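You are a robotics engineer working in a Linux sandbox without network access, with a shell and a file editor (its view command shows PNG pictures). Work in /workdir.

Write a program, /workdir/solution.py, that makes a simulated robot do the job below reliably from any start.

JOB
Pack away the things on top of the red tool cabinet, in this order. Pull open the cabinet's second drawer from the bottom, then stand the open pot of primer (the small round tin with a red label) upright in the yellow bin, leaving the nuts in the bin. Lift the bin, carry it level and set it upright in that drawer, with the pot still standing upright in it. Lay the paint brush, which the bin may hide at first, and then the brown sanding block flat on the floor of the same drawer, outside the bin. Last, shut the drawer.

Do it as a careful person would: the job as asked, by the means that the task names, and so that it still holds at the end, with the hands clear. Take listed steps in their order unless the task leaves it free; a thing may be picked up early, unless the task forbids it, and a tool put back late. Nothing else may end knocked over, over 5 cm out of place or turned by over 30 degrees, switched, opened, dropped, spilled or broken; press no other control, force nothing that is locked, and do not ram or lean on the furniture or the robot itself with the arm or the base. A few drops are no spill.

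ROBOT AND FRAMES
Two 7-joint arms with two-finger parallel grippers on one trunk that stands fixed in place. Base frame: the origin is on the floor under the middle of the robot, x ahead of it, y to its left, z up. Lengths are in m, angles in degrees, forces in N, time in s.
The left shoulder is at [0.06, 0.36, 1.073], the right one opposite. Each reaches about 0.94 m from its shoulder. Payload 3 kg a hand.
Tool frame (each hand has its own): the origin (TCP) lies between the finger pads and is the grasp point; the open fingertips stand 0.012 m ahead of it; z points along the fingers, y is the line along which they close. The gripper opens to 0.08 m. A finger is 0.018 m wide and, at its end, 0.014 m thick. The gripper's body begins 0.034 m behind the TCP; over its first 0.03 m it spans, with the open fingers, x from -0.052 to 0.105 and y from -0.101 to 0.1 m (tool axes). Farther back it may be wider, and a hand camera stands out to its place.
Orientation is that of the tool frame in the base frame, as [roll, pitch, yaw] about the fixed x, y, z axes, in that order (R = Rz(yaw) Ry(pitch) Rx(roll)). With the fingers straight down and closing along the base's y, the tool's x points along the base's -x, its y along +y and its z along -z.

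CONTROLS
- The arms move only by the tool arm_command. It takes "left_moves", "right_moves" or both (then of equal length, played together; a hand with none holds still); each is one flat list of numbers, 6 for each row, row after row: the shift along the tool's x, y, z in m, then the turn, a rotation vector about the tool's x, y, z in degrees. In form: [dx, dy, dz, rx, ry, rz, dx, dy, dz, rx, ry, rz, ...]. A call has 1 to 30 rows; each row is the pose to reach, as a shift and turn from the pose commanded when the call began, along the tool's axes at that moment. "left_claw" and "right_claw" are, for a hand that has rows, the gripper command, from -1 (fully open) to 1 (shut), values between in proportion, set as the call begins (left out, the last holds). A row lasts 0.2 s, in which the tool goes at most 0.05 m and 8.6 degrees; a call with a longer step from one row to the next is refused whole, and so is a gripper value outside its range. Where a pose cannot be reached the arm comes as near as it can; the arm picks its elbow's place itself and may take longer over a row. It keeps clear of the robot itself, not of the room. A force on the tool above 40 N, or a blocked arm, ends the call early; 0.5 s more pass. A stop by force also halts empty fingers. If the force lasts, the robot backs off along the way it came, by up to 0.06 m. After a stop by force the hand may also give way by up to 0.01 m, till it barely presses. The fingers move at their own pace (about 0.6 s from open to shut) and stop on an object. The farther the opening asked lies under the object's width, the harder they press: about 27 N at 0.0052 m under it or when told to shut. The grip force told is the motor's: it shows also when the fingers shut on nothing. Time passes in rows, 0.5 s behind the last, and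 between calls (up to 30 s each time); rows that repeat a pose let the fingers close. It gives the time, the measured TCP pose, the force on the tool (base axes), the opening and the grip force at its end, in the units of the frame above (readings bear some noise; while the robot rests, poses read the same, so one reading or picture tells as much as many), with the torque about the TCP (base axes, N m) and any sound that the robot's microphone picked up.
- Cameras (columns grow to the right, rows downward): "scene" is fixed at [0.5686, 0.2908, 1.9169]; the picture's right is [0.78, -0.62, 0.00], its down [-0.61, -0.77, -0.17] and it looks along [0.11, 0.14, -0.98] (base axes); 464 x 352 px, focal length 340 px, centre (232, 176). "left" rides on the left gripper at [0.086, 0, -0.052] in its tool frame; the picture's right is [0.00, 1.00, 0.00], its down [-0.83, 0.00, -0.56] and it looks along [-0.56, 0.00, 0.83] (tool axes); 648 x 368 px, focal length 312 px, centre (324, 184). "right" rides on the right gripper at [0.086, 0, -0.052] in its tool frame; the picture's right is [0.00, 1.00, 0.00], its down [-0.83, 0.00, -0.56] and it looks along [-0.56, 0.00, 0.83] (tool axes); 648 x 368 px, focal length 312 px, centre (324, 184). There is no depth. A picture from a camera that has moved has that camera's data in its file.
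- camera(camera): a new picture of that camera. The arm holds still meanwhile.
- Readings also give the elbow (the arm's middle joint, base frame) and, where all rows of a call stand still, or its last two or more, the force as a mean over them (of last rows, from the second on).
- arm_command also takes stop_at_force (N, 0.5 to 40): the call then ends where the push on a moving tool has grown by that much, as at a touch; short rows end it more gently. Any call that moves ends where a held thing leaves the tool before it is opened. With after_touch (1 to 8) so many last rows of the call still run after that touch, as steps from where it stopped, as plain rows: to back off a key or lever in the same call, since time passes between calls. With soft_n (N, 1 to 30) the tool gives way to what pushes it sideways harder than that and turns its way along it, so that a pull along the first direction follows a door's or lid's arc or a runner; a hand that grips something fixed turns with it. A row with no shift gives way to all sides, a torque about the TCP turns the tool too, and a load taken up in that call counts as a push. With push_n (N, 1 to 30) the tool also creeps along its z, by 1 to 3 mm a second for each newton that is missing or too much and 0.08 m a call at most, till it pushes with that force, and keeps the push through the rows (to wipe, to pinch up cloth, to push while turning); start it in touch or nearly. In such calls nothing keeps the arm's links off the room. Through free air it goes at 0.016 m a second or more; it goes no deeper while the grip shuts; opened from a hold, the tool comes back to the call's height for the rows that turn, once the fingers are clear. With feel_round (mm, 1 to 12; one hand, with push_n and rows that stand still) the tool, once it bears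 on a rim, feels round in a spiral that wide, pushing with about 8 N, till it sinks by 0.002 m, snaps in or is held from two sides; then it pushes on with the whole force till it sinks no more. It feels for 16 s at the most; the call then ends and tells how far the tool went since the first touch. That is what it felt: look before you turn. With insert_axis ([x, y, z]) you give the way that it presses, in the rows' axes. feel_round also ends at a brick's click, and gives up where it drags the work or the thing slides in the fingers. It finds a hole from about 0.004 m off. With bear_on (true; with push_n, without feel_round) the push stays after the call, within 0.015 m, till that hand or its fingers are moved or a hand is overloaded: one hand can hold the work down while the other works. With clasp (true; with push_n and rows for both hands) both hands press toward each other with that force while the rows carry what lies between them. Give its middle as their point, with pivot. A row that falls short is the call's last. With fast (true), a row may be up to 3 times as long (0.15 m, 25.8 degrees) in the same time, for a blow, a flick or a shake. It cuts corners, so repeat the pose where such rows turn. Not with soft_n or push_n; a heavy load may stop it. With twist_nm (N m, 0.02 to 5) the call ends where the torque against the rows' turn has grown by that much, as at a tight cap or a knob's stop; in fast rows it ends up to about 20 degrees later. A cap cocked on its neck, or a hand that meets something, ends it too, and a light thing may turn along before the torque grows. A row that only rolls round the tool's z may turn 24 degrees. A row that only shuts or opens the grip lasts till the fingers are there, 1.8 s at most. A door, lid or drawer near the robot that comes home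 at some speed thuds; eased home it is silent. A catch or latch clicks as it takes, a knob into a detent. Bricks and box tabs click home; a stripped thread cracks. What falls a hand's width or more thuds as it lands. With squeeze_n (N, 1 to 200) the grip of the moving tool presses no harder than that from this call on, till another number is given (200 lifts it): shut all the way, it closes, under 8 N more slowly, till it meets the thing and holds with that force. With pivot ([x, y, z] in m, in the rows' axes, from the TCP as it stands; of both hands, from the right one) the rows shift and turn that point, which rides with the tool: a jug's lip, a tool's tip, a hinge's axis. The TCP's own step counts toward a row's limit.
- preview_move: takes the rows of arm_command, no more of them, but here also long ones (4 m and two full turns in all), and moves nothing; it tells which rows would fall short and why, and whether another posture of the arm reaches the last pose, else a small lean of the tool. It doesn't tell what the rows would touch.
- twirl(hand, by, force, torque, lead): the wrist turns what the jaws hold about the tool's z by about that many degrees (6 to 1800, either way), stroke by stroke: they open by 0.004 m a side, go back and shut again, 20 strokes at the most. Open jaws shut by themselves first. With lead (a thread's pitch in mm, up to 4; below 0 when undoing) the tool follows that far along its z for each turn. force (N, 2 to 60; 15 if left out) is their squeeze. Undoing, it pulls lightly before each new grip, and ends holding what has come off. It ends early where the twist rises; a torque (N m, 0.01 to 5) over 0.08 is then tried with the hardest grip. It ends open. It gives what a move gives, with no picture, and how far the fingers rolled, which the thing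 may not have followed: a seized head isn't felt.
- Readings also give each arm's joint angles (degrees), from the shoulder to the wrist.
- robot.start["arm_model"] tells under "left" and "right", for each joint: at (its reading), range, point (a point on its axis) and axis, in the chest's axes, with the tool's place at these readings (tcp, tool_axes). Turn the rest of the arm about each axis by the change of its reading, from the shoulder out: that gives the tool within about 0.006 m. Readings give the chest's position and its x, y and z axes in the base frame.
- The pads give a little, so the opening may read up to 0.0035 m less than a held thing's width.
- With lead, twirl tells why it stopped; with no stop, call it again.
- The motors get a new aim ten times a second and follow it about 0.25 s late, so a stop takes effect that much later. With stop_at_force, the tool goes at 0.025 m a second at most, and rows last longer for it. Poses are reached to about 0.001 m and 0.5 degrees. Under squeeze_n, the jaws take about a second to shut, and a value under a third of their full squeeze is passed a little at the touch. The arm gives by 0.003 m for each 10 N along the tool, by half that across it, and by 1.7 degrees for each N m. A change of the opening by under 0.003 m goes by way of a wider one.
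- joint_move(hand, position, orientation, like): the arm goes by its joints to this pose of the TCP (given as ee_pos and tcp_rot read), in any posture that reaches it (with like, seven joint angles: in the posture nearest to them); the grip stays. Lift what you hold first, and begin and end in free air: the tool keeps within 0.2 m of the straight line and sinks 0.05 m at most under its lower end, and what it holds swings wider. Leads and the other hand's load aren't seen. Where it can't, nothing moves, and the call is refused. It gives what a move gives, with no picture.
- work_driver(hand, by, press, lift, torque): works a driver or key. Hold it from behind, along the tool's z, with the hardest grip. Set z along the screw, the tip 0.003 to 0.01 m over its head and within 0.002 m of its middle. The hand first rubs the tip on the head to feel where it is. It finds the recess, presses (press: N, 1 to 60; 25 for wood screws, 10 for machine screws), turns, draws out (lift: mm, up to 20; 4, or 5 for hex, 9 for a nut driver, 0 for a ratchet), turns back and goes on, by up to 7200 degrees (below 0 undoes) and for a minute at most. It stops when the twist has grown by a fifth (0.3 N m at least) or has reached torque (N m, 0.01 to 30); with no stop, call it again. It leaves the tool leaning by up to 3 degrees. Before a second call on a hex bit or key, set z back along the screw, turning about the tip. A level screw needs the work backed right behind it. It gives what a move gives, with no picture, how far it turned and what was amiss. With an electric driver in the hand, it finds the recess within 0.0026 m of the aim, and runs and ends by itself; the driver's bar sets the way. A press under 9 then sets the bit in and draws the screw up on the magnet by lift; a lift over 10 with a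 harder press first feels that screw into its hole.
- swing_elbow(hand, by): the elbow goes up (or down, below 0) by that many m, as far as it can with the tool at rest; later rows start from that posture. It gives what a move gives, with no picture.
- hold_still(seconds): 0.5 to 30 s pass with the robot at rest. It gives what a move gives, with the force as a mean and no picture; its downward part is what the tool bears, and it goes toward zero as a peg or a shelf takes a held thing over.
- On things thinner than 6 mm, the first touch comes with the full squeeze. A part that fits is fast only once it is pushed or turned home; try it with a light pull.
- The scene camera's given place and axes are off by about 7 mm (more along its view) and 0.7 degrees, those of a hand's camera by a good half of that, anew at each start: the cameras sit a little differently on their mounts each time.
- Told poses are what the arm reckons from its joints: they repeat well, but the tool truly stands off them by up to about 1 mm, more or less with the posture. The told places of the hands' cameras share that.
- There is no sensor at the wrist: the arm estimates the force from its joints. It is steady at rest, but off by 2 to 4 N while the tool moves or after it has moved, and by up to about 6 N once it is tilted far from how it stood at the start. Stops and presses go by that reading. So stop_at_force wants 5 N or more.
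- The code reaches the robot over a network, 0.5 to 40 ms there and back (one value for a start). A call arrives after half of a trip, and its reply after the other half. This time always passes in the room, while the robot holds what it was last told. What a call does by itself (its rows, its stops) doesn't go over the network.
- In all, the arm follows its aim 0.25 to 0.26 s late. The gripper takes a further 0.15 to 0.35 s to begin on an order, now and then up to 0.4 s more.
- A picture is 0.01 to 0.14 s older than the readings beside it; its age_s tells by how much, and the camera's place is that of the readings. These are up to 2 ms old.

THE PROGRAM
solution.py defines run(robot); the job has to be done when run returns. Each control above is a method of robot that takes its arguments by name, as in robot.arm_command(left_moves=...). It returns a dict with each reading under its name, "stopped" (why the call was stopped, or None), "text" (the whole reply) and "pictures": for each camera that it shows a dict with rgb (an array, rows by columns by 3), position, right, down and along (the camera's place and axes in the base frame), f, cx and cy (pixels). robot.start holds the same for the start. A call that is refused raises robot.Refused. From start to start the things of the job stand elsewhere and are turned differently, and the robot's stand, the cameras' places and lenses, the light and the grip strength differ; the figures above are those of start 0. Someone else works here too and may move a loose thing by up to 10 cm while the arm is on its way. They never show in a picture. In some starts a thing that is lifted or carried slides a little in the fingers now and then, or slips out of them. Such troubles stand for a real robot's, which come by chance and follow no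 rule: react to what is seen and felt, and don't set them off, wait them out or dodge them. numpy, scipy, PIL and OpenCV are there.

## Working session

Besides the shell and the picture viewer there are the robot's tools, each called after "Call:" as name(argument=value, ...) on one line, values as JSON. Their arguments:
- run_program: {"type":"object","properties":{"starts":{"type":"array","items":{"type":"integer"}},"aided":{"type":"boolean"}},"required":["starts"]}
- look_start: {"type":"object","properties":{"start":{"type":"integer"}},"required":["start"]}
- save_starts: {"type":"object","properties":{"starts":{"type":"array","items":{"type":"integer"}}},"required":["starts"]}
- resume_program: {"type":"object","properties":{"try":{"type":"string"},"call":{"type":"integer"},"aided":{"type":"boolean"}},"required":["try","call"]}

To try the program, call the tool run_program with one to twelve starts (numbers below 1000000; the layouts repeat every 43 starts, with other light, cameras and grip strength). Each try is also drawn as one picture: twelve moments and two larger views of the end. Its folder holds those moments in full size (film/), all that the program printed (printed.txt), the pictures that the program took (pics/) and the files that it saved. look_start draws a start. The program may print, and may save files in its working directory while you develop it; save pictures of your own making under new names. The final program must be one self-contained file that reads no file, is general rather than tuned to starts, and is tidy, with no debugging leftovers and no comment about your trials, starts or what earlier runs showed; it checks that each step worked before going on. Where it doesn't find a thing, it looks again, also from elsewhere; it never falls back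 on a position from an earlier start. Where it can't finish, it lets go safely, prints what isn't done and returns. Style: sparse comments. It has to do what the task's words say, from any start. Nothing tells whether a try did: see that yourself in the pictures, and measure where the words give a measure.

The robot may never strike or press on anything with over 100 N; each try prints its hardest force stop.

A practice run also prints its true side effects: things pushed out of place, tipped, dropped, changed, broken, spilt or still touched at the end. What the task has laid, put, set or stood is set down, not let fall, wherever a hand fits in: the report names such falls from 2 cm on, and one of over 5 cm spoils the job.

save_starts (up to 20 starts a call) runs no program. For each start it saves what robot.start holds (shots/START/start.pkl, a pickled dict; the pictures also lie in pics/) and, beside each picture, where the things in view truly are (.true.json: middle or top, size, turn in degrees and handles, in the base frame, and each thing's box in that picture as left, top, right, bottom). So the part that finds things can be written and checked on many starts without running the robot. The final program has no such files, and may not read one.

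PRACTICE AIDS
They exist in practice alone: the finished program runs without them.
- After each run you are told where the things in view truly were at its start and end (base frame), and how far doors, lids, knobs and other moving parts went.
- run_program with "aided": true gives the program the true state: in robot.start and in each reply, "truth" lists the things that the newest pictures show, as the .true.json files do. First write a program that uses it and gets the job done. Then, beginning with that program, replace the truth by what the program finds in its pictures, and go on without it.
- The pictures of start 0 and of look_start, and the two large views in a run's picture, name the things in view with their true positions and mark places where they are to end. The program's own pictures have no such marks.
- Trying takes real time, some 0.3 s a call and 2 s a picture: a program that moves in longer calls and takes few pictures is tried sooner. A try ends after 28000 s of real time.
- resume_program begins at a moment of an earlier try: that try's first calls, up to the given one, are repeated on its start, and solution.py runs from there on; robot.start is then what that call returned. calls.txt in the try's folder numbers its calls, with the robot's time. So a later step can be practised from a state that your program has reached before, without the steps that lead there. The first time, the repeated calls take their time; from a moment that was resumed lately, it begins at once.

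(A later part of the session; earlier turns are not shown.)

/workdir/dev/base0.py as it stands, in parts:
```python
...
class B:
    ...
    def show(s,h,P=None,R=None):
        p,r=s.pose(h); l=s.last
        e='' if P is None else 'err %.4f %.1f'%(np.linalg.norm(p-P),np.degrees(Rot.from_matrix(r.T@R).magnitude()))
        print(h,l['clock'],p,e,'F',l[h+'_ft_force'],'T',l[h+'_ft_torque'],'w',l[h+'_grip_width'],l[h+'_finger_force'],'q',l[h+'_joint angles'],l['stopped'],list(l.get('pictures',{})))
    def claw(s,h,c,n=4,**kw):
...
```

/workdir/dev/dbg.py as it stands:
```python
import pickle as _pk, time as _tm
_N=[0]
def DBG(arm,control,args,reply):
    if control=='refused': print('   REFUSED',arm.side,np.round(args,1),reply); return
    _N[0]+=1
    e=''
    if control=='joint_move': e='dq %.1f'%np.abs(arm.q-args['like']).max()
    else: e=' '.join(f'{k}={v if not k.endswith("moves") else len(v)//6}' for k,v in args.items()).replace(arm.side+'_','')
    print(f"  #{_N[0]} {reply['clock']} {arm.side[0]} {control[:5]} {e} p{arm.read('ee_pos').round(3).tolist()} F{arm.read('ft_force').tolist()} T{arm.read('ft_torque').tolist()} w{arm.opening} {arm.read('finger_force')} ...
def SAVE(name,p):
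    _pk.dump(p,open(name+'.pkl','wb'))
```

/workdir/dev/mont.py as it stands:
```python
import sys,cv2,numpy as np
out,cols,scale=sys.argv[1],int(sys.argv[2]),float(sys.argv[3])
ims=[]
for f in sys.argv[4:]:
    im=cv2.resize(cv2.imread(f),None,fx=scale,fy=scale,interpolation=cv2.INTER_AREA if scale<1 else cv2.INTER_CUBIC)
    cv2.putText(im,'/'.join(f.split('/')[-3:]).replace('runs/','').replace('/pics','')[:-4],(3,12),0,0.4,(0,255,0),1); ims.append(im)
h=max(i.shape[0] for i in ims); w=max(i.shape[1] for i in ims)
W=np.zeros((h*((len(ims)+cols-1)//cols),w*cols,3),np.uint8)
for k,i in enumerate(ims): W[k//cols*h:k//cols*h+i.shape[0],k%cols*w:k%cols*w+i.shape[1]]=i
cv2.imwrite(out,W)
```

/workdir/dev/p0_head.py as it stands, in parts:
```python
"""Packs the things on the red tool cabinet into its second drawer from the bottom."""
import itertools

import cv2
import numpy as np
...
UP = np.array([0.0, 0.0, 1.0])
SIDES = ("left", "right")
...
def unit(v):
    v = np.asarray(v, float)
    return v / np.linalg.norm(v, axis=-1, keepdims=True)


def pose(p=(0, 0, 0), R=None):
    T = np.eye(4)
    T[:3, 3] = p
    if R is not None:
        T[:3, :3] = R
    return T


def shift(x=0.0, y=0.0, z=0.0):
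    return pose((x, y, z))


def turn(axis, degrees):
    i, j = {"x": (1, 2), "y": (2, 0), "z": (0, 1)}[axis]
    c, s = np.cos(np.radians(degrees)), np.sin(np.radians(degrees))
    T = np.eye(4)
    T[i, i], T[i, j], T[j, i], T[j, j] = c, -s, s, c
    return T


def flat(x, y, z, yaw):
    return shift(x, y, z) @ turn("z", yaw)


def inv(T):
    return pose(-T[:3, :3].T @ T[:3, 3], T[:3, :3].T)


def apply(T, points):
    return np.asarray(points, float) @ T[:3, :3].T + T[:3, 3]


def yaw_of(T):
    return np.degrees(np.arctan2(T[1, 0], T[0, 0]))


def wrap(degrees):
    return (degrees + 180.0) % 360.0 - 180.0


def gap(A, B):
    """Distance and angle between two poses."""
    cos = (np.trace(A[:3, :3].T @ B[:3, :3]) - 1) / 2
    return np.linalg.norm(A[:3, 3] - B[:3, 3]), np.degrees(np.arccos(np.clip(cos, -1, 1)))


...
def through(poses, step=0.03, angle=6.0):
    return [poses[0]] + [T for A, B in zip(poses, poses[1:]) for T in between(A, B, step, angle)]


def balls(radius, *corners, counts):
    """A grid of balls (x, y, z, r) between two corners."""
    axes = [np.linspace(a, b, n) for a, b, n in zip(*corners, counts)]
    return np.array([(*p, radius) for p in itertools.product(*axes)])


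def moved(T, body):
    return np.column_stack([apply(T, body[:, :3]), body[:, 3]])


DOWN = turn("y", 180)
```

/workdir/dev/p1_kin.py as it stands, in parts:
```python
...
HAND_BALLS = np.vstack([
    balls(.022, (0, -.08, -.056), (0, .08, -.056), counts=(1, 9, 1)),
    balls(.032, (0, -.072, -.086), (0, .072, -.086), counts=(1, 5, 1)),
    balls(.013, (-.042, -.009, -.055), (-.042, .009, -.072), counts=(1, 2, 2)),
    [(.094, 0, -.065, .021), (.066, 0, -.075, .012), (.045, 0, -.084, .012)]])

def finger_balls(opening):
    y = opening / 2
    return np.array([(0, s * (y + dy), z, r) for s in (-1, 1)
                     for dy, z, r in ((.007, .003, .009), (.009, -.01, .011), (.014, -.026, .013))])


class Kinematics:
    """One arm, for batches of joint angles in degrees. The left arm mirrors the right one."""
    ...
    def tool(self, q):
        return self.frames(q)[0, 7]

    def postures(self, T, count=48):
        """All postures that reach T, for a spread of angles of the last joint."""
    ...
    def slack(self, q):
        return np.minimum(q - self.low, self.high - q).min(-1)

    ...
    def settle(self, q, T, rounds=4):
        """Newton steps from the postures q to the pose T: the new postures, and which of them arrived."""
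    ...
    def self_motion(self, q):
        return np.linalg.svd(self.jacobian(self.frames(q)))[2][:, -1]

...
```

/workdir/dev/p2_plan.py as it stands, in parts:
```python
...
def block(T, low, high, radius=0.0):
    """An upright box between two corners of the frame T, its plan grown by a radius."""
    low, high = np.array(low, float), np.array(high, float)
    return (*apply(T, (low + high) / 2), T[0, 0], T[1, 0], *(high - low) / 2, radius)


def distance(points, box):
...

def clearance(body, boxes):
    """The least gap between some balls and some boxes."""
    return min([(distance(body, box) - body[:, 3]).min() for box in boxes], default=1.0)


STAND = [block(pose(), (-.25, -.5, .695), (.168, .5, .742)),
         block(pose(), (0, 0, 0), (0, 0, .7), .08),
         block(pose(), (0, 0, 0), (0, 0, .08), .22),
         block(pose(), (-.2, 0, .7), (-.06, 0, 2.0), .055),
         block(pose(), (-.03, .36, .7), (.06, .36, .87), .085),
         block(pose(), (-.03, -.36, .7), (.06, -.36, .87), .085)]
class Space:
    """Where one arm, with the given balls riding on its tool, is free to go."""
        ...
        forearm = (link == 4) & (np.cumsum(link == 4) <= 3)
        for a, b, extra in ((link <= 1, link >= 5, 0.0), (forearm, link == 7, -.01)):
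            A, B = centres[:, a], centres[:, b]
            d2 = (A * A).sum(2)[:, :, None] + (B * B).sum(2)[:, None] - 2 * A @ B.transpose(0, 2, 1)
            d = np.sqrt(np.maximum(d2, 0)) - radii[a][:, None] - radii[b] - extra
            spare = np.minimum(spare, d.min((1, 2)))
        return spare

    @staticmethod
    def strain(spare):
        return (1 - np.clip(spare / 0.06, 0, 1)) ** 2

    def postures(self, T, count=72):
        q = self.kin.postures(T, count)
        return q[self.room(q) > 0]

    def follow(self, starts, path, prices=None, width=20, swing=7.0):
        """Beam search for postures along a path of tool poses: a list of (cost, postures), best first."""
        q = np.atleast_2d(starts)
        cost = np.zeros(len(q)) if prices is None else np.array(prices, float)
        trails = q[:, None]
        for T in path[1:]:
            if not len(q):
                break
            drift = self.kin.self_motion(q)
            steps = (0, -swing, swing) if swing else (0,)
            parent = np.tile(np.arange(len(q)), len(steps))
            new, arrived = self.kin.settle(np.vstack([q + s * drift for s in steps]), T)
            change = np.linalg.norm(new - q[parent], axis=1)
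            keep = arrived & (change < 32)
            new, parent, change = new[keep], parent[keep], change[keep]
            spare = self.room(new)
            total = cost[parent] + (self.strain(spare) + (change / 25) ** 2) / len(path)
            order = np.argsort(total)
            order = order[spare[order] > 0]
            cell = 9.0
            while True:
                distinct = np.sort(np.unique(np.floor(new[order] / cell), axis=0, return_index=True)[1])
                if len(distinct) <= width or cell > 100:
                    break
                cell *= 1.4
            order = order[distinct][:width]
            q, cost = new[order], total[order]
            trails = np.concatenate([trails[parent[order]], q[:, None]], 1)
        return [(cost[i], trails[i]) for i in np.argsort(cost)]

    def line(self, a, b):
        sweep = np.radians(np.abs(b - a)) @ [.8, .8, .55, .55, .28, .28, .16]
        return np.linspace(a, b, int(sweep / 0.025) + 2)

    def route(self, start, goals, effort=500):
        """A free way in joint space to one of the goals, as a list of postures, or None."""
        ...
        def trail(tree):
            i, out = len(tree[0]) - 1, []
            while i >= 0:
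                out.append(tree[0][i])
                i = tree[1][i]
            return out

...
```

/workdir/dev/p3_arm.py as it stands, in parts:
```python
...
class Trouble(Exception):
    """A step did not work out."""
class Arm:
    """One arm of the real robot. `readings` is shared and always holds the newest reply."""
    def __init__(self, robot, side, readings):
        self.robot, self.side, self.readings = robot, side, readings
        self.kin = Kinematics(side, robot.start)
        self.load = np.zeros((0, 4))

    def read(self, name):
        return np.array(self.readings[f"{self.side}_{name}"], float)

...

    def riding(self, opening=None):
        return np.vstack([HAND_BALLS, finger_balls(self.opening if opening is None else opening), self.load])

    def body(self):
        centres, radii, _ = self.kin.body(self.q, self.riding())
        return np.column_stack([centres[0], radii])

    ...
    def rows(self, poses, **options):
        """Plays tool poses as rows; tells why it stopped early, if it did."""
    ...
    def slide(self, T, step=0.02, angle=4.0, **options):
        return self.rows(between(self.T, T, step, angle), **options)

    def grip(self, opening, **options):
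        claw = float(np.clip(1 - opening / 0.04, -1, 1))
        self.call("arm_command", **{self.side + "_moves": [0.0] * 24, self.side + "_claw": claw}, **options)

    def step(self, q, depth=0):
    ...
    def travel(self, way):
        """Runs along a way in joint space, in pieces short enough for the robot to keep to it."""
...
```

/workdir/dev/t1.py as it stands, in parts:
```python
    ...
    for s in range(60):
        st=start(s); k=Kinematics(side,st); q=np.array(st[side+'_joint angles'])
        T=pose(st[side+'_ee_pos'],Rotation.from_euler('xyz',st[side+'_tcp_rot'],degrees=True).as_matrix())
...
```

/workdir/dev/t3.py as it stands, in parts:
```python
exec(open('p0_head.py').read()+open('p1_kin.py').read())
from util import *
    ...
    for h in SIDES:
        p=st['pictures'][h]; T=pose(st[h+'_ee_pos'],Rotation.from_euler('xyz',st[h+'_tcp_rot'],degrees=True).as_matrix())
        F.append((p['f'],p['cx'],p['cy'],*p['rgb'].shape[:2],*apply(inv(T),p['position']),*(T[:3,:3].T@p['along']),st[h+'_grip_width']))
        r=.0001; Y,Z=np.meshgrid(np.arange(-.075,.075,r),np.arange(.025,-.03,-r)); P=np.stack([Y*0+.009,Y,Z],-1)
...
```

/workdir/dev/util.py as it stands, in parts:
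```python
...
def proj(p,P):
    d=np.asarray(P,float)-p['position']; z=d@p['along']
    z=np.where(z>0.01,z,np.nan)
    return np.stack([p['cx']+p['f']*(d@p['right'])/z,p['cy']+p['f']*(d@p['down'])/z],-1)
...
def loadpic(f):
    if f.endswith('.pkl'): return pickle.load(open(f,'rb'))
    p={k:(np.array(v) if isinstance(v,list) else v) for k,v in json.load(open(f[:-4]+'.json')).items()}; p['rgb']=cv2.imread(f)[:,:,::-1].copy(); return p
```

Call:
run_program(starts=[0], aided=true)

```text
start 0: the program ran to its end; ended at 36 s after 46 calls; force stops 0; side effects: none; picture: runs/015_start0/film.png
truly, at the start (base frame, m): fifth tool cabinet drawer middle [0.682, 0.399, 0.433], slid to 0.0 (shut 0.0, open 0.375); primer pot middle [0.947, 0.402, 0.997], turned -55.0 degrees; nut bin top [0.643, 0.395, 0.964], turned 41.0 degrees; nut bin middle [0.643, 0.395, 1.022], turned 41.0 degrees; paint brush middle [0.793, 0.643, 0.968], turned -46.0 degrees; sanding block middle [0.561, 0.606, 0.975], turned 178.0 degrees; nut middle [0.629, 0.475, 0.968], turned -98.0 degrees
truly, at the end (base frame, m): fifth tool cabinet drawer middle [0.682, 0.399, 0.433], slid to 0.0 (shut 0.0, open 0.375); primer pot middle [0.947, 0.402, 0.997], turned -55.0 degrees; nut bin middle [0.643, 0.395, 1.022], turned 41.0 degrees; paint brush middle [0.737, 0.624, 0.968], turned -44.0 degrees; sanding block middle [0.561, 0.606, 0.975], turned 178.0 degrees; nut middle [0.629, 0.475, 0.968], turned -98.0 degrees; top tool cabinet drawer middle [0.687, 0.404, 0.872], slid to 0.0 (shut 0.0, open 0.375); second tool cabinet drawer middle [0.687, 0.404, 0.779], slid to 0.0 (shut 0.0, open 0.375); third tool cabinet drawer middle [0.687, 0.404, 0.685], slid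 to 0.0 (shut 0.0, open 0.375)
truly, parts that move: fifth tool cabinet drawer slides from 0 (shut) to 375 (open) mm: 0 at the start, 0 to 0 on the way, 0 at the end; top tool cabinet drawer slides from 0 (shut) to 375 (open) mm: 0 at the start, 0 to 0 on the way, 0 at the end; second tool cabinet drawer slides from 0 (shut) to 375 (open) mm: 0 at the start, 0 to 0 on the way, 0 at the end; third tool cabinet drawer slides from 0 (shut) to 375 (open) mm: 0 at the start, 0 to 0 on the way, 0 at the end; fourth tool cabinet drawer slides from 0 (shut) to 375 (open) mm: 0 at the start, 0 to 0 on the way, 0 at the end
0.686, 0.987] F[-0.1, -0.2, 1.0] T[0.03, -0.17, -0.01] w0.0 20.5 q[6, 44, -44, 81, 34, 58, -198] stopped in row 6 (left hand): the force on the tool changed by as much as was asked; the commanded pose now lies on the row's line, as far along as the tool got
TRUTH {'name': 'paint brush', 'centre': [0.774, 0.638, 0.968], 'yaw': -46.0, 'tilt': 0, 'foot_top_z': [0.96, 0.977]}
  #28 26.4 l arm_c moves=4 push_n=6 insert_axis=[-0.17364817766693033, 0.0034376205767752688, 0.984801753226366] p[0.718, 0.678, 0.987] F[1.5, -0.3, 5.8] T[0.07, 0.02, 0.12] w0.0 20.5 q[9, 40, -45, 88, 34, 55, -198] 
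TRUTH {'name': 'paint brush', 'centre': [0.757, 0.63, 0.968], 'yaw': -45.0, 'tilt': 0, 'foot_top_z': [0.96, 0.977]}
  #31 27.4 l arm_c moves=2 p[0.717, 0.678, 1.024] F[-0.9, 0.9, -0.2] T[-0.11, -0.1, 0.0] w0.0 20.2 q[9, 38, -45, 86, 31, 59, -197] 
TRUTH {'name': 'paint brush', 'centre': [0.757, 0.63, 0.968], 'yaw': -45.0, 'tilt': 0, 'foot_top_z': [0.96, 0.977]}
3 of 9 [(np.float64(0.3), 'left', (10, 0)), (np.float64(0.34), 'left', (10, -30)), (np.float64(0.36), 'left', (10, 30))]
  #34 28.9 l arm_c moves=4 claw=1.0 p[0.717, 0.678, 1.024] F[-0.9, 0.5, -0.2] T[-0.08, -0.12, 0.07] w0.0 20.6 q[9, 38, -45, 86, 31, 59, -197] 
  #35 30.4 l joint dq 4.3 p[0.824, 0.571, 1.015] F[0.3, 0.3, -0.5] T[-0.07, -0.08, -0.08] w0.0 20.1 q[11, 53, -47, 62, 40, 69, -195] 
  #37 31.4 l arm_c moves=2 p[0.824, 0.572, 0.993] F[-0.4, -1.0, 0.0] T[0.04, -0.06, 0.18] w0.0 20.1 q[11, 54, -46, 64, 40, 66, -196] 
  #38 32.9 l arm_c moves=5 stop_at_force=5 p[0.823, 0.572, 0.985] F[-0.4, 0.5, 1.0] T[-0.04, -0.4, -0.06] w0.0 20.3 q[11, 54, -46, 64, 40, 66, -196] stopped in row 5 (left hand): the force on the tool changed by as much as was asked; the commanded pose now lies on the row's line, as far along as the tool got
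TRUTH {'name': 'paint brush', 'centre': [0.756, 0.63, 0.971], 'yaw': -44.0, 'tilt': 4, 'foot_top_z': [0.956, 0.987]}
  #41 34.5 l arm_c moves=5 push_n=6 insert_axis=[-0.17192910027940955, 1.214306433183765e-16, 0.9851093261547738] p[0.805, 0.566, 0.985] F[2.3, 0.7, 6.3] T[0.01, 0.2, 0.0] w0.0 20.9 q[15, 50, -47, 73, 39, 62, -198] 
TRUTH {'name': 'paint brush', 'centre': [0.738, 0.624, 0.972], 'yaw': -44.0, 'tilt': 5, 'foot_top_z': [0.955, 0.99]}
  #44 35.5 l arm_c moves=2 p[0.804, 0.567, 1.021] F[-0.4, 0.0, -0.4] T[0.12, -0.19, -0.07] w0.0 20.3 q[14, 48, -47, 70, 37, 66, -196] 
TRUTH {'name': 'paint brush', 'centre': [0.737, 0.624, 0.968], 'yaw': -44.0, 'tilt': 0, 'foot_top_z': [0.96, 0.977]}
```

```bash
cd /workdir; cat dev/rect.py; python - <<'E'
import sys; sys.path.insert(0,'dev')
from util import *
import json
# rectify brush / block / pot in start hand pictures where well visible
out=[]
for name,z,(lx,ly) in (('paint brush',.975,(.13,.045)),('sanding block',.99,(.13,.045))):
    c=[]
    for s in range(60):
        for cam in ('left','right'):
            for t in json.load(open(f'shots/{s}/pics/000_{cam}.true.json'))['things']:
                if t['name']==name:
                    b=t['box']
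                    if b[0]>3 and b[1]>3 and b[2]<644 and b[3]<364: c.append(((b[2]-b[0])*(b[3]-b[1]),s,cam,t))
    c.sort(key=lambda r:-r[0]); print(name,len(c))
    for _,s,cam,t in c[:6]:
        p=loadpic(f'shots/{s}/pics/000_{cam}.png'); a=np.radians(t['yaw'])
        X,Y=np.meshgrid(np.arange(-lx,lx,.0004),np.arange(ly,-ly,-.0004))
        P=np.stack([t['centre'][0]+np.cos(a)*X-np.sin(a)*Y,t['centre'][1]+np.sin(a)*X+np.cos(a)*Y,X*0+z],-1)
        uv=np.nan_to_num(proj(p,P)).astype('f4'); im=cv2.remap(p['rgb'],uv[...,0],uv[...,1],cv2.INTER_CUBIC)[:,:,::-1].copy()
        for x in np.arange(-.12,.121,.02): cv2.line(im,(int((x+lx)/.0004),0),(int((x+lx)/.0004),8 if abs(x)>.001 else 20),(0,255,0),1)
        for y in np.arange(-.04,.041,.01): cv2.line(im,(0,int((y+ly)/.0004)),(8,int((y+ly)/.0004)),(0,255,0),1)
        out.append(im)
cv2.imwrite('dev/m0.png',np.vstack([np.hstack(out[i:i+2]) for i in range(0,12,2)]))
E
```

```text
from util import *
import warnings; warnings.simplefilter('ignore')
def med(z,u0,u1,v0,v1,res,base=False,cams=('scene',)):
    U,V=np.meshgrid(np.arange(u1,u0,-res),np.arange(v1,v0,-res),indexing='ij'); P=np.stack([U,V,U*0+z],-1); S=[]
    for s in range(60):
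      for c in cams:
        p=start(s)['pictures'][c]; uv=np.nan_to_num(proj(p,P if base else tobase(s,P)),nan=-99).astype(np.float32)-0.5
        S.append(cv2.remap(p['rgb'].astype(np.float32),uv[...,0],uv[...,1],cv2.INTER_LINEAR,borderValue=(np.nan,)*3))
    im=np.nan_to_num(np.nanmedian(S,0)).astype(np.uint8)[:,:,::-1].copy()
    for u in np.arange(np.ceil(u0*10)/10,u1,.1):
        y=int((u1-u)/res); cv2.putText(im,'%.1f'%u,(0,y+4),0,.35,(0,255,0))
        for v in np.arange(np.ceil(v0*10)/10,v1,.1): cv2.circle(im,(int((v1-v)/res),y),1,(0,255,0),-1)
    for v in np.arange(np.ceil(v0*10)/10,v1,.2): cv2.putText(im,'%.1f'%v,(int((v1-v)/res)-10,10),0,.35,(0,255,0))
    cv2.putText(im,'z=%g'%z,(40,30),0,.6,(0,0,255),2)
    return im
if __name__=='__main__':
    a=[med(z,-.5,.9,-1.1,.9,.003) for z in (0,0.8,0.9,0.97)]
    cv2.imwrite('v.png',np.vstack([np.hstack(a[:2]),np.hstack(a[2:])]))Traceback (most recent call last):
  File "<stdin>", line 12, in <module>
KeyError: 'box'
```

View /workdir/dev/m0.png

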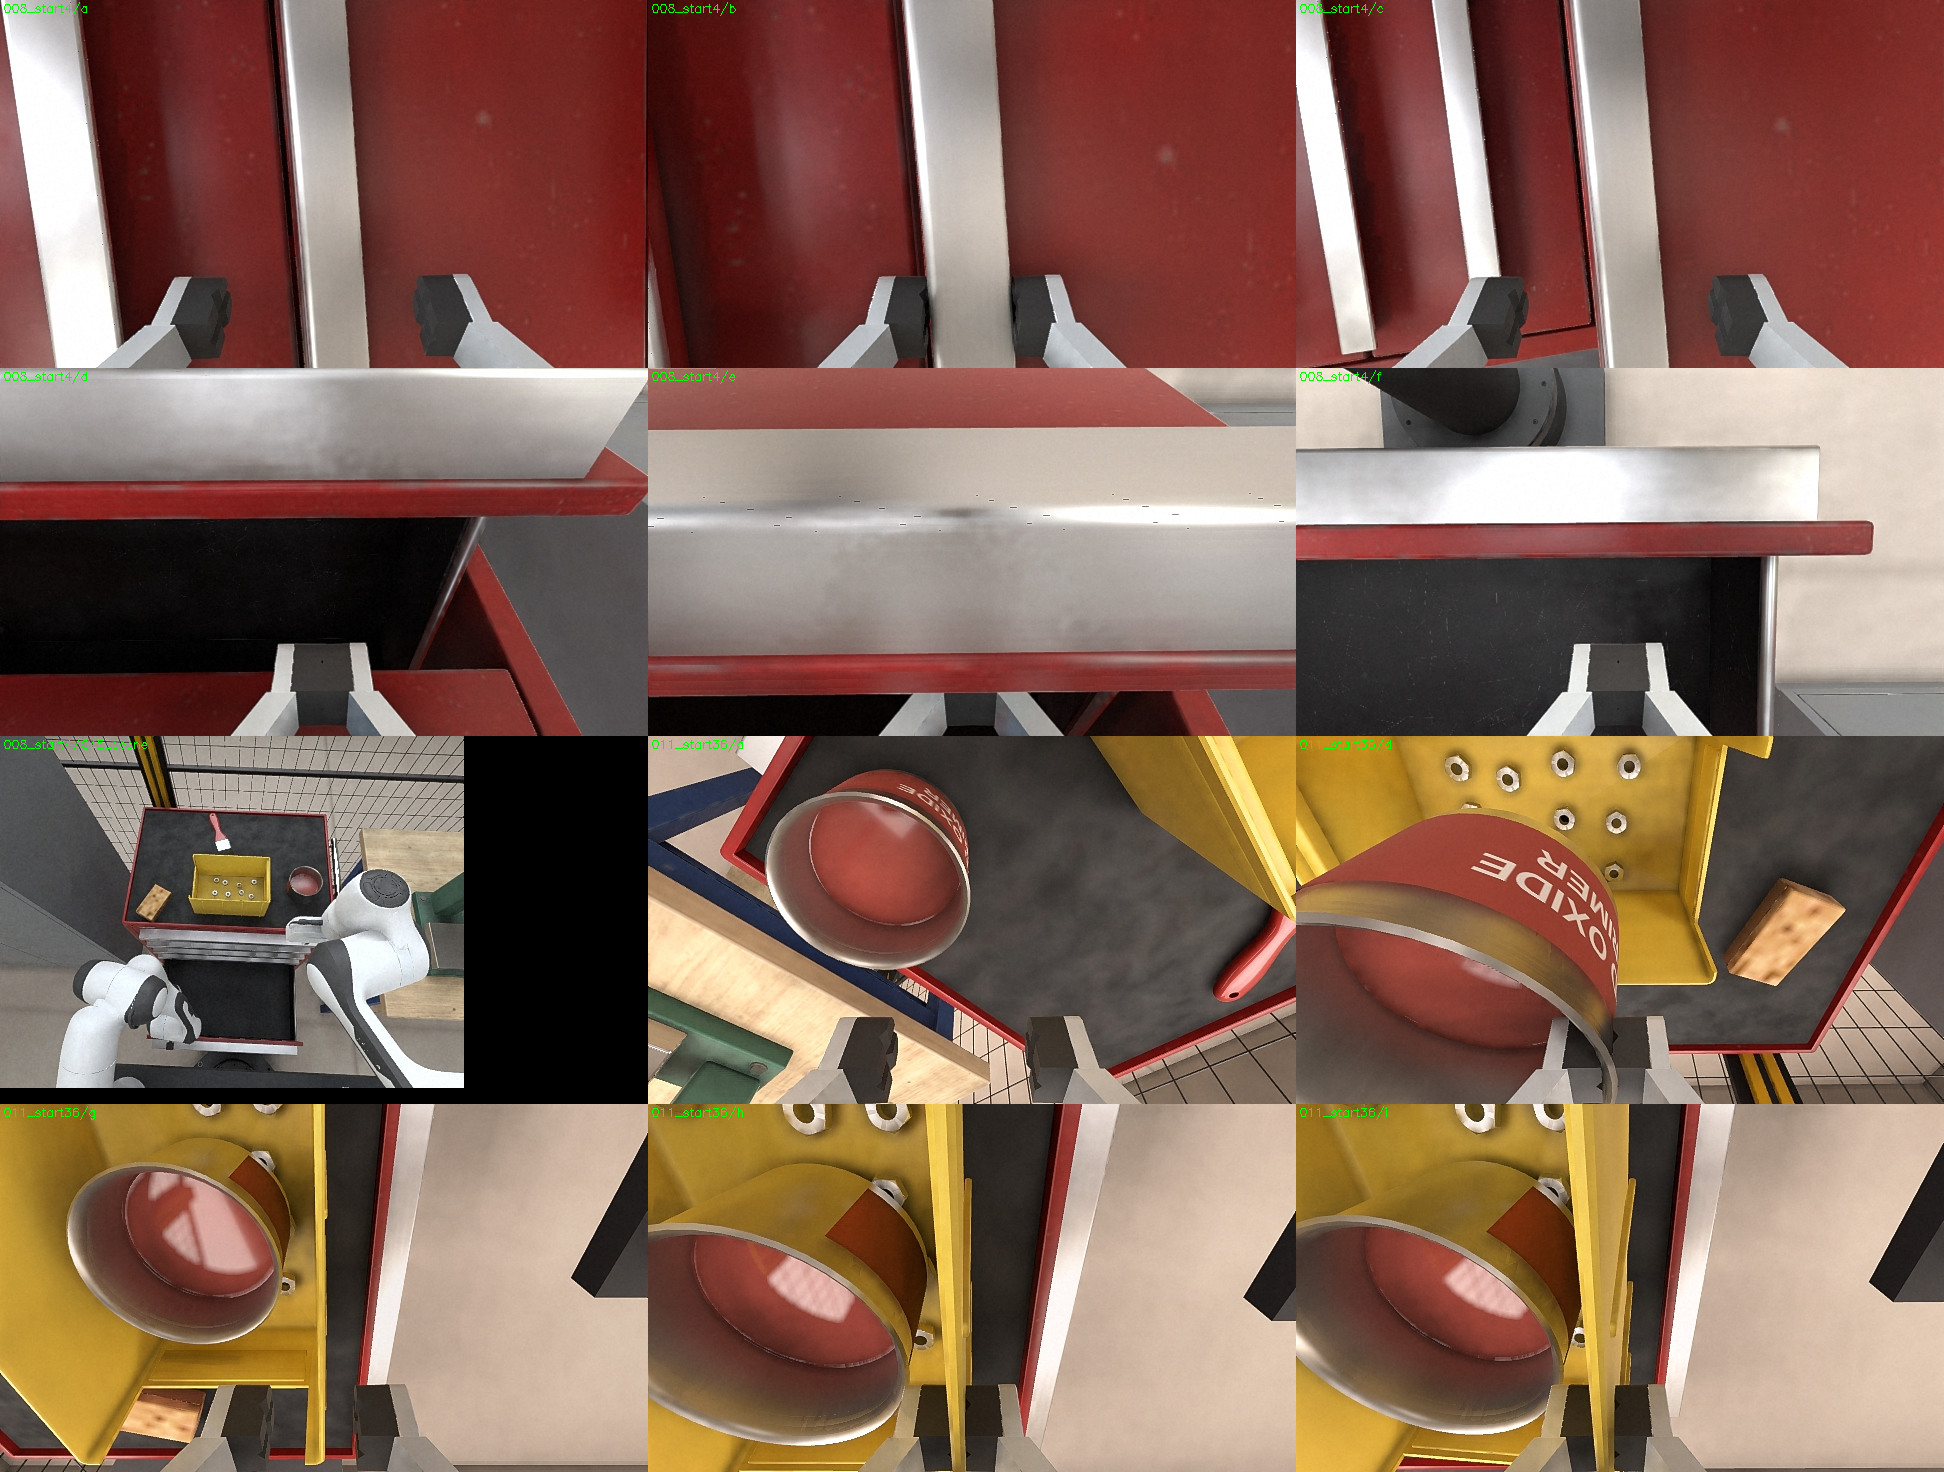

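```bash
cd /workdir; cat > dev/t4.py <<'E'
import sys; sys.path.insert(0,'dev')
from util import *
import json
out=[]
for name,z,(lx,ly) in (('paint brush',.975,(.13,.045)),('sanding block',.99,(.13,.045))):
    c=[]
    for s in range(60):
        for cam in ('left','right'):
            for t in json.load(open(f'shots/{s}/pics/000_{cam}.true.json'))['things']:
                if t['name']==name and 'box' in t:
                    b=t['box']
                    if b[0]>3 and b[1]>3 and b[2]<644 and b[3]<364: c.append(((b[2]-b[0])*(b[3]-b[1]),s,cam,t))
    c.sort(key=lambda r:-r[0]); print(name,len(c))
    for _,s,cam,t in c[:4]:
        p=loadpic(f'shots/{s}/pics/000_{cam}.png'); a=np.radians(t['yaw'])
        X,Y=np.meshgrid(np.arange(-lx,lx,.0004),np.arange(ly,-ly,-.0004))
        P=np.stack([t['centre'][0]+np.cos(a)*X-np.sin(a)*Y,t['centre'][1]+np.sin(a)*X+np.cos(a)*Y,X*0+z],-1)
        uv=np.nan_to_num(proj(p,P)).astype('f4'); im=cv2.remap(p['rgb'],uv[...,0],uv[...,1],cv2.INTER_CUBIC)[:,:,::-1].copy()
        for x in np.arange(-.12,.121,.02): cv2.line(im,(int((x+lx)/.0004),0),(int((x+lx)/.0004),8 if abs(x)>.001 else 20),(0,255,0),1)
        for y in np.arange(-.04,.041,.01): cv2.line(im,(0,int((y+ly)/.0004)),(8,int((y+ly)/.0004)),(0,255,0),1)
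        out.append(im)
cv2.imwrite('dev/m0.png',np.vstack([np.hstack(out[i:i+2]) for i in range(0,8,2)]))
E
python dev/t4.py && python dev/mont.py dev/m1.png 2 1 runs/015_start0/{a,d}.png && python -c "
import cv2,numpy as np
a=cv2.imread('dev/m0.png');b=cv2.imread('dev/m1.png');cv2.imwrite('dev/m0.png',np.vstack([a[:,:1296],b]))"
```

```text
paint brush 62
sanding block 64
```

View /workdir/dev/m0.png

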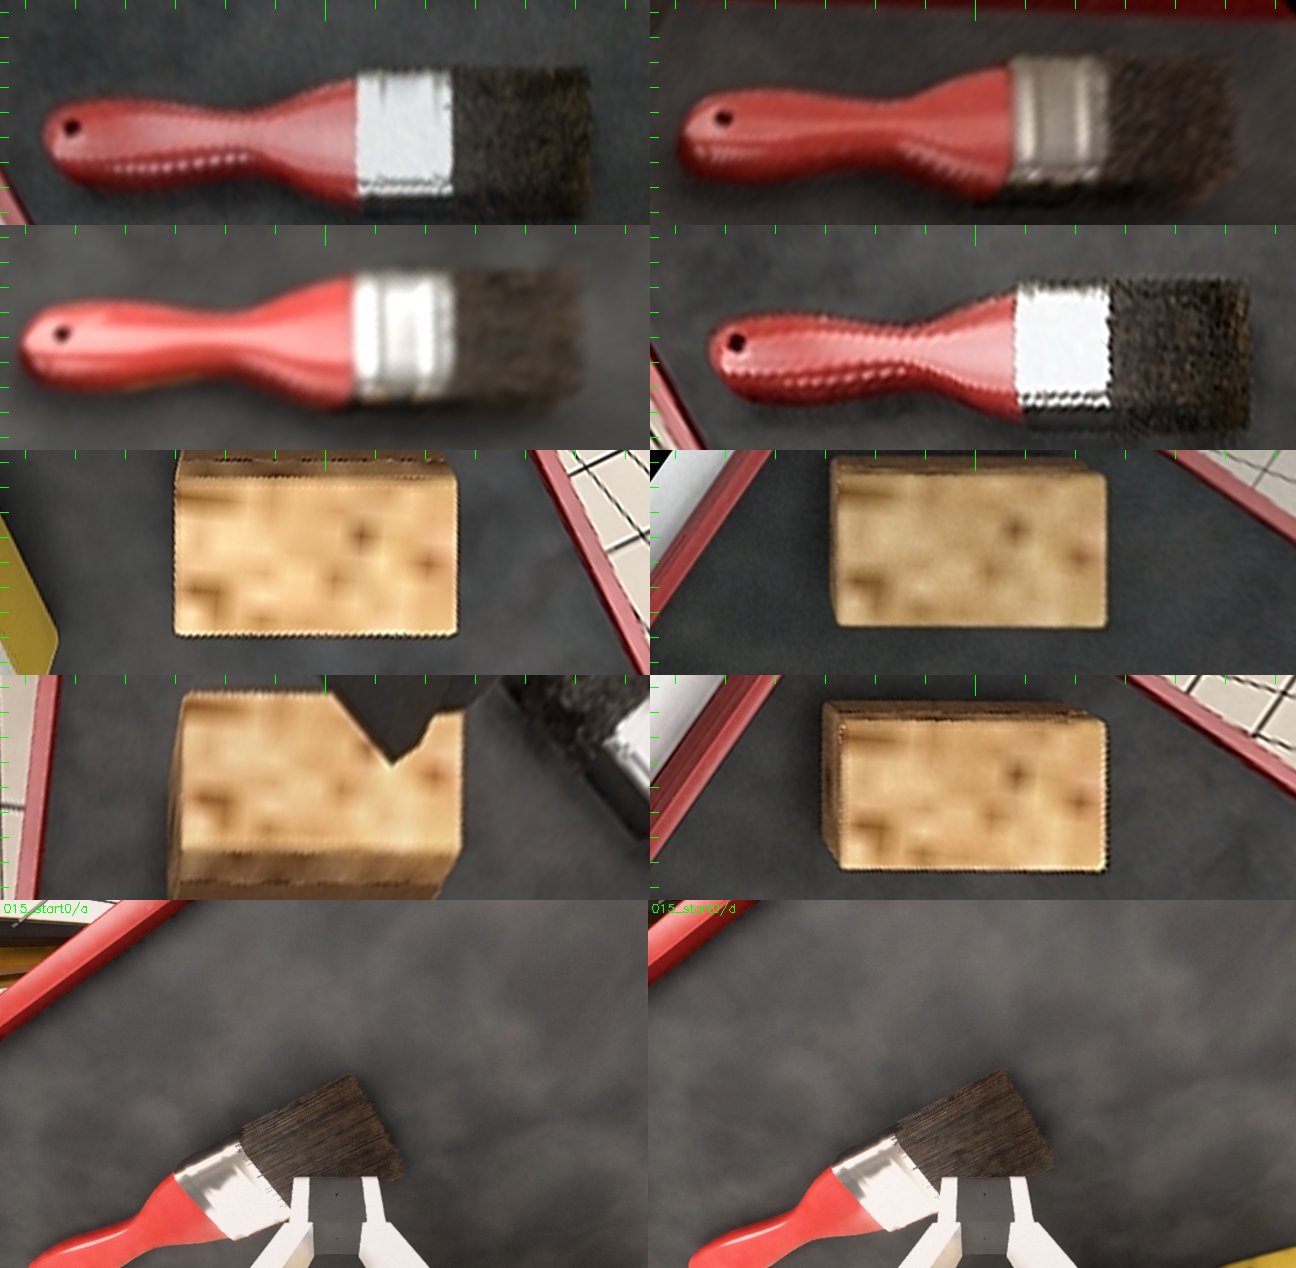

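```bash
cd /workdir/dev; python - <<'E'
s=open('p0_head.py').read()
s=s.replace('import itertools\n','import itertools\nfrom collections import Counter, namedtuple\n')
s=s.replace('''def balls(radius''','''def level_way(keys, step=0.03, angle=7.0):
    """Upright poses through keys (x, y, z, yaw); a turn may exceed half a circle."""
    poses = [flat(*keys[0])]
    for a, b in zip(np.array(keys), np.array(keys[1:])):
        n = int(np.ceil(max(np.linalg.norm(b[:3] - a[:3]) / step, abs(b[3] - a[3]) / angle) - 1e-6))
        poses += [flat(*key) for key in np.linspace(a, b, n + 1)[1:]]
    return poses


def balls(radius''')
s=s.replace('''

DOWN = turn("y", 180)
''','''

def pointing(x, y, z, yaw, tilt):
    """Fingers down, closing across `yaw`; a positive tilt raises the hand camera."""
    return flat(x, y, z, yaw) @ turn("y", 180 + tilt)


DOWN = turn("y", 180)
''')
open('p0_head.py','w').write(s)
s=open('p1_kin.py').read()
s=s.replace('''

def finger_balls''','''HAND_EDGES = np.vstack([
    balls(.006, (-.014, -.095, -.04), (.014, .095, -.04), counts=(2, 15, 1)),
    balls(.004, (-.048, -.014, -.048), (-.048, .014, -.048), counts=(1, 4, 1)),
    balls(.005, (.085, -.014, -.053), (.1, .014, -.058), counts=(2, 3, 1))])


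def finger_balls''')
open('p1_kin.py','w').write(s)
s=open('p2_plan.py').read()
s=s.replace('''def clearance(body, boxes):
    """The least gap between some balls and some boxes."""
    return min([(distance(body, box) - body[:, 3]).min() for box in boxes], default=1.0)
''','''def clearance(poses, body, boxes):
    """For each pose of a body of balls, its least gap to the boxes, up to 0.05."""
    poses = np.reshape(poses, (-1, 4, 4))
    centres = body[:, :3] @ poses[:, :3, :3].transpose(0, 2, 1) + poses[:, None, :3, 3]
    middle = centres.mean(1)
    spread = (np.linalg.norm(body[:, :3] - body[:, :3].mean(0), axis=1) + body[:, 3]).max()
    gaps = np.full(len(poses), .05)
    for box in boxes:
        near = distance(middle, box) < spread + gaps
        if near.any():
            gaps[near] = np.minimum(gaps[near], (distance(centres[near], box) - body[:, 3]).min(1))
    return gaps


def strain(spare, ample=0.06):
    return (1 - np.clip(spare / ample, 0, 1)) ** 2
''')
s=s.replace('''    @staticmethod
    def strain(spare):
        return (1 - np.clip(spare / 0.06, 0, 1)) ** 2

''','')
s=s.replace('self.strain(','strain(')
s=s.replace('''    def follow(self, starts, path, prices=None, width=20, swing=7.0):
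        """Beam search for postures along a path of tool poses: a list of (cost, postures), best first."""
        q = np.atleast_2d(starts)
        cost = np.zeros(len(q)) if prices is None else np.array(prices, float)
        trails = q[:, None]
        for T in path[1:]:
            if not len(q):
                break
            drift = self.kin.self_motion(q)
            steps = (0, -swing, swing) if swing else (0,)
''','''    def follow(self, starts, path, free=(), width=16):
        """Beam search for postures along a path of tool poses: the best cost and trail, or None.

        The elbow may be steered at the indices in `free`; elsewhere it moves as little as it can."""
        q = np.atleast_2d(starts)
        cost, trails = np.zeros(len(q)), q[:, None]
        for i, T in enumerate(path[1:], 1):
            if not len(q):
                break
            drift = self.kin.self_motion(q)
            steps = (0, -7, 7) if i in free else (0,)
''')
s=s.replace('''            total = cost[parent] + (strain(spare) + (change / 25) ** 2) / len(path)
''','''            total = cost[parent] + (strain(spare) + 2 * strain(spare, .012) + (change / 25) ** 2) / len(path)
''')
s=s.replace('''        return [(cost[i], trails[i]) for i in np.argsort(cost)]
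''','''        return (cost[0], trails[0]) if len(q) else None
''')
open('p2_plan.py','w').write(s)
E
cat > p4_things.py <<'E'


# ---------------------------------------------------------------- the cabinet and the things
# The cabinet's frame lies on the floor under the middle of the handles: x into the cabinet, y to the left.

MAT, RIM, HANDLE, DRAWER_FLOOR = 0.96, 0.97, 0.545, 0.366
DRAWER_FRONT = 0.044


def furniture(C, out):
    """Boxes round the cabinet with its drawer `out`. The first two are those that things stand on."""
    D = C @ shift(x=-out)
    return [block(C, (.028, -.342, .05), (.49, .342, MAT)),
            block(D, (.03, -.3, .33), (.45, .3, DRAWER_FLOOR)),
            block(C, (.028, -.342, .9), (.042, .342, RIM)), block(C, (.477, -.342, .9), (.49, .342, RIM)),
            block(C, (.028, -.342, .9), (.49, -.328, RIM)), block(C, (.028, .328, .9), (.49, .342, RIM)),
            block(C, (-.005, -.29, .625), (.03, .29, .936)), block(C, (-.005, -.29, .05), (.03, .29, .33)),
            block(D, (-.005, -.29, .533), (.03, .29, .558)), block(D, (.028, -.315, .34), (.046, .315, .561)),
            block(D, (.03, -.3, .34), (.45, -.284, .555)), block(D, (.03, .284, .34), (.45, .3, .555)),
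            block(C, (.08, -.41, .86), (.44, -.34, .95)),
            block(C, (-.225, -2, 0), (.52, -.5, .9)), block(C, (-.12, -1.2, .8), (.45, -.64, 1.6)),
            block(C, (.02, .54, 0), (.6, 1.5, 2.2)), block(C, (.62, -2, 0), (.8, 2, 2.5))]


Grasp = namedtuple("Grasp", "T opening width price")


def tip_depth(tilt):
    """How far the fingertips reach below the grasp point."""
    return .012 * np.cos(np.radians(tilt)) + .009 * abs(np.sin(np.radians(tilt)))


def headroom(tilt):
    """How far the gripper's body stays above the grasp point."""
    c, s = np.cos(np.radians(tilt)), np.sin(np.radians(tilt))
    return min(.034 * c - .02 * abs(s), .044 * c - .052 * s)


class Thing:
    """A loose thing. Its frame lies under its middle, x along its length."""
    name, half, height, weight, sag = "", (0, 0), 0.0, 0.0, 0.0
    press_points = ()

    def __init__(self):
        self.pose = None

    def boxes(self, grow=0.0):
        x, y = self.half
        return [block(self.pose, (-x, -y, 0), (x, y, self.height), grow)]

    def balls(self):
        x, y = self.half
        counts = np.ceil(np.array([2 * x, 2 * y, self.height]) / .03).astype(int) + 1
        return balls(.007, (.006 - x, .006 - y, .007), (x - .006, y - .006, self.height - .007), counts=counts)


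class Pot(Thing):
    name, half, height, weight = "pot", (.052, .052), .074, 3.5

    def boxes(self, grow=0.0):
        return [block(self.pose, (0, 0, 0), (0, 0, self.height), .052 + grow)]

    def balls(self):
        angles = np.radians(range(0, 360, 24))
        return np.array([(.04 * np.cos(a), .04 * np.sin(a), z, .012) for a in angles for z in (.012, .037, .062)])

    def grasps(self):
        return [Grasp(turn("z", yaw) @ pointing(0, side * .0495, self.height - .007, 0, tilt), .034, .003,
                      abs(tilt - 8) / 80)
                for yaw in range(0, 360, 15) for side in (-1, 1) for tilt in (0, 10, 20, 30, 38, 45)
                if headroom(tilt) > .002 - .008 * (tilt > 30)]


class Bin(Thing):
    """Its low end points along x."""
    name, half, height, weight, sag = "bin", (.1175, .075), .125, 8.4, 4.5

    def boxes(self, grow=0.0):
        if grow:
            return super().boxes(grow)
        return [block(self.pose, (-.1175, -.075, 0), (.1175, -.068, .125)),
                block(self.pose, (-.1175, .068, 0), (.1175, .075, .125)),
                block(self.pose, (-.1175, -.075, 0), (-.1, .075, .125)),
                block(self.pose, (.108, -.075, 0), (.1175, .075, .067))]

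    def grasps(self):
        return [Grasp(pointing(0, side * .0695, self.height - min(.02, headroom(tilt) - .005), yaw, tilt), .03, .003,
                      abs(tilt) / 40)
                for side in (-1, 1) for yaw in (0, 180) for tilt in (-10, 0, 10, 20, 28)]


class Brush(Thing):
    """Its bristles point along x."""
    name, half, height, weight = "brush", (.11, .026), .017, 0.5
    press_points = ((.035, 0, .016), (-.07, 0, .017))

    def grasps(self):
        return [Grasp(pointing(x, 0, .002 + tip_depth(tilt), yaw, tilt), opening, width, price + abs(tilt) / 80)
                for x, opening, width, price in ((.035, .08, .05, 0), (-.075, .065, .03, .25))
                for yaw in (0, 180) for tilt in (-12, 0, 12, 24, 36)]


class Block(Thing):
    name, half, height, weight = "sanding block", (.055, .031), .03, 0.5
    press_points = ((0, 0, .03),)

    def grasps(self):
        return [Grasp(pointing(0, 0, tip + tip_depth(tilt), yaw, tilt), .08, .061, 20 * tip + abs(tilt) / 80)
                for tip in (.005, .014) for yaw in (0, 180) for tilt in (-12, 0, 12, 24, 36)]
E
cat > p6_job.py <<'E'


# ---------------------------------------------------------------- the job

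Plan = namedtuple("Plan", "cost arm grasp place style path trail taken over")
Style = namedtuple("Style", "lift pull spin aside")
HOVER, LOWERING = 0.09, 0.03


class Planner:
    """Plans moves from what is known of the room."""

    def __init__(self, arms, things):
        self.arms, self.things = arms, things
        self.pot, self.bin, self.brush, self.block = things
        self.cabinet, self.out = None, 0.0

    def other(self, arm):
        return self.arms[1 - self.arms.index(arm)]

    def place_of(self, thing):
        if thing.pose is None:
            return None
        if thing is self.pot and self.bin.pose is not None:
            local = apply(inv(self.bin.pose), thing.pose[:3, 3])
            if (np.abs(local) < (*self.bin.half, .03)).all():
                return "bin"
        return "drawer" if thing.pose[2, 3] < MAT - .1 else "top"

    def boxes(self, without=None, grow=0.0, out=None):
        boxes = furniture(self.cabinet, self.out if out is None else out)
        for thing in self.things:
            rides = thing is self.pot and without is self.bin and self.place_of(thing) == "bin"
            if thing.pose is not None and thing is not without and not rides:
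                boxes += thing.boxes(grow if self.place_of(thing) == "top" else 0.0)
        return boxes

    def space(self, arm, boxes, riding=HAND_BALLS):
        other = self.other(arm)
        return Space(arm.kin, boxes, other.body(other.parked), riding)

    def tool_gaps(self, poses, boxes, riding):
        """Clearance of the hand, and of fingers and load, which may touch what things stand on."""
        return np.minimum(clearance(poses, np.vstack([HAND_BALLS, HAND_EDGES]), boxes + STAND),
                          clearance(poses, riding, boxes[2:] + STAND))

    def best_stroke(self, strokes, boxes, enough=8):
        """Of (price, arm, path, note), the best that an arm can run without steering: arm, path, posture, note."""
        found = []
        for price, arm, path, note in sorted(strokes, key=lambda s: s[0]):
            space = self.space(arm, boxes)
            if len(space.postures(path[-1], 24)):
                result = space.follow(space.postures(path[0], 36), path)
                if result:
                    found.append((price + result[0], arm, path, result[1][0], note))
                    if len(found) == enough:
                        break
        return min(found, key=lambda f: f[0])[1:] if found else None

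    def across_drawer(self):
        """Arms with places across the drawer's width, priced by how well they lie for the arm."""
        for arm, y in itertools.product(self.arms, (-.2, -.1, 0, .1, .2)):
            aside = abs(y - apply(inv(self.cabinet), arm.kin.shoulder)[1])
            yield abs(aside - .25) / 4 + abs(y) / 5, arm, y

    def handle_stroke(self, out):
        strokes = []
        for (price, arm, y), yaw, roll in itertools.product(self.across_drawer(), (0, -25, 25), (90, -90)):
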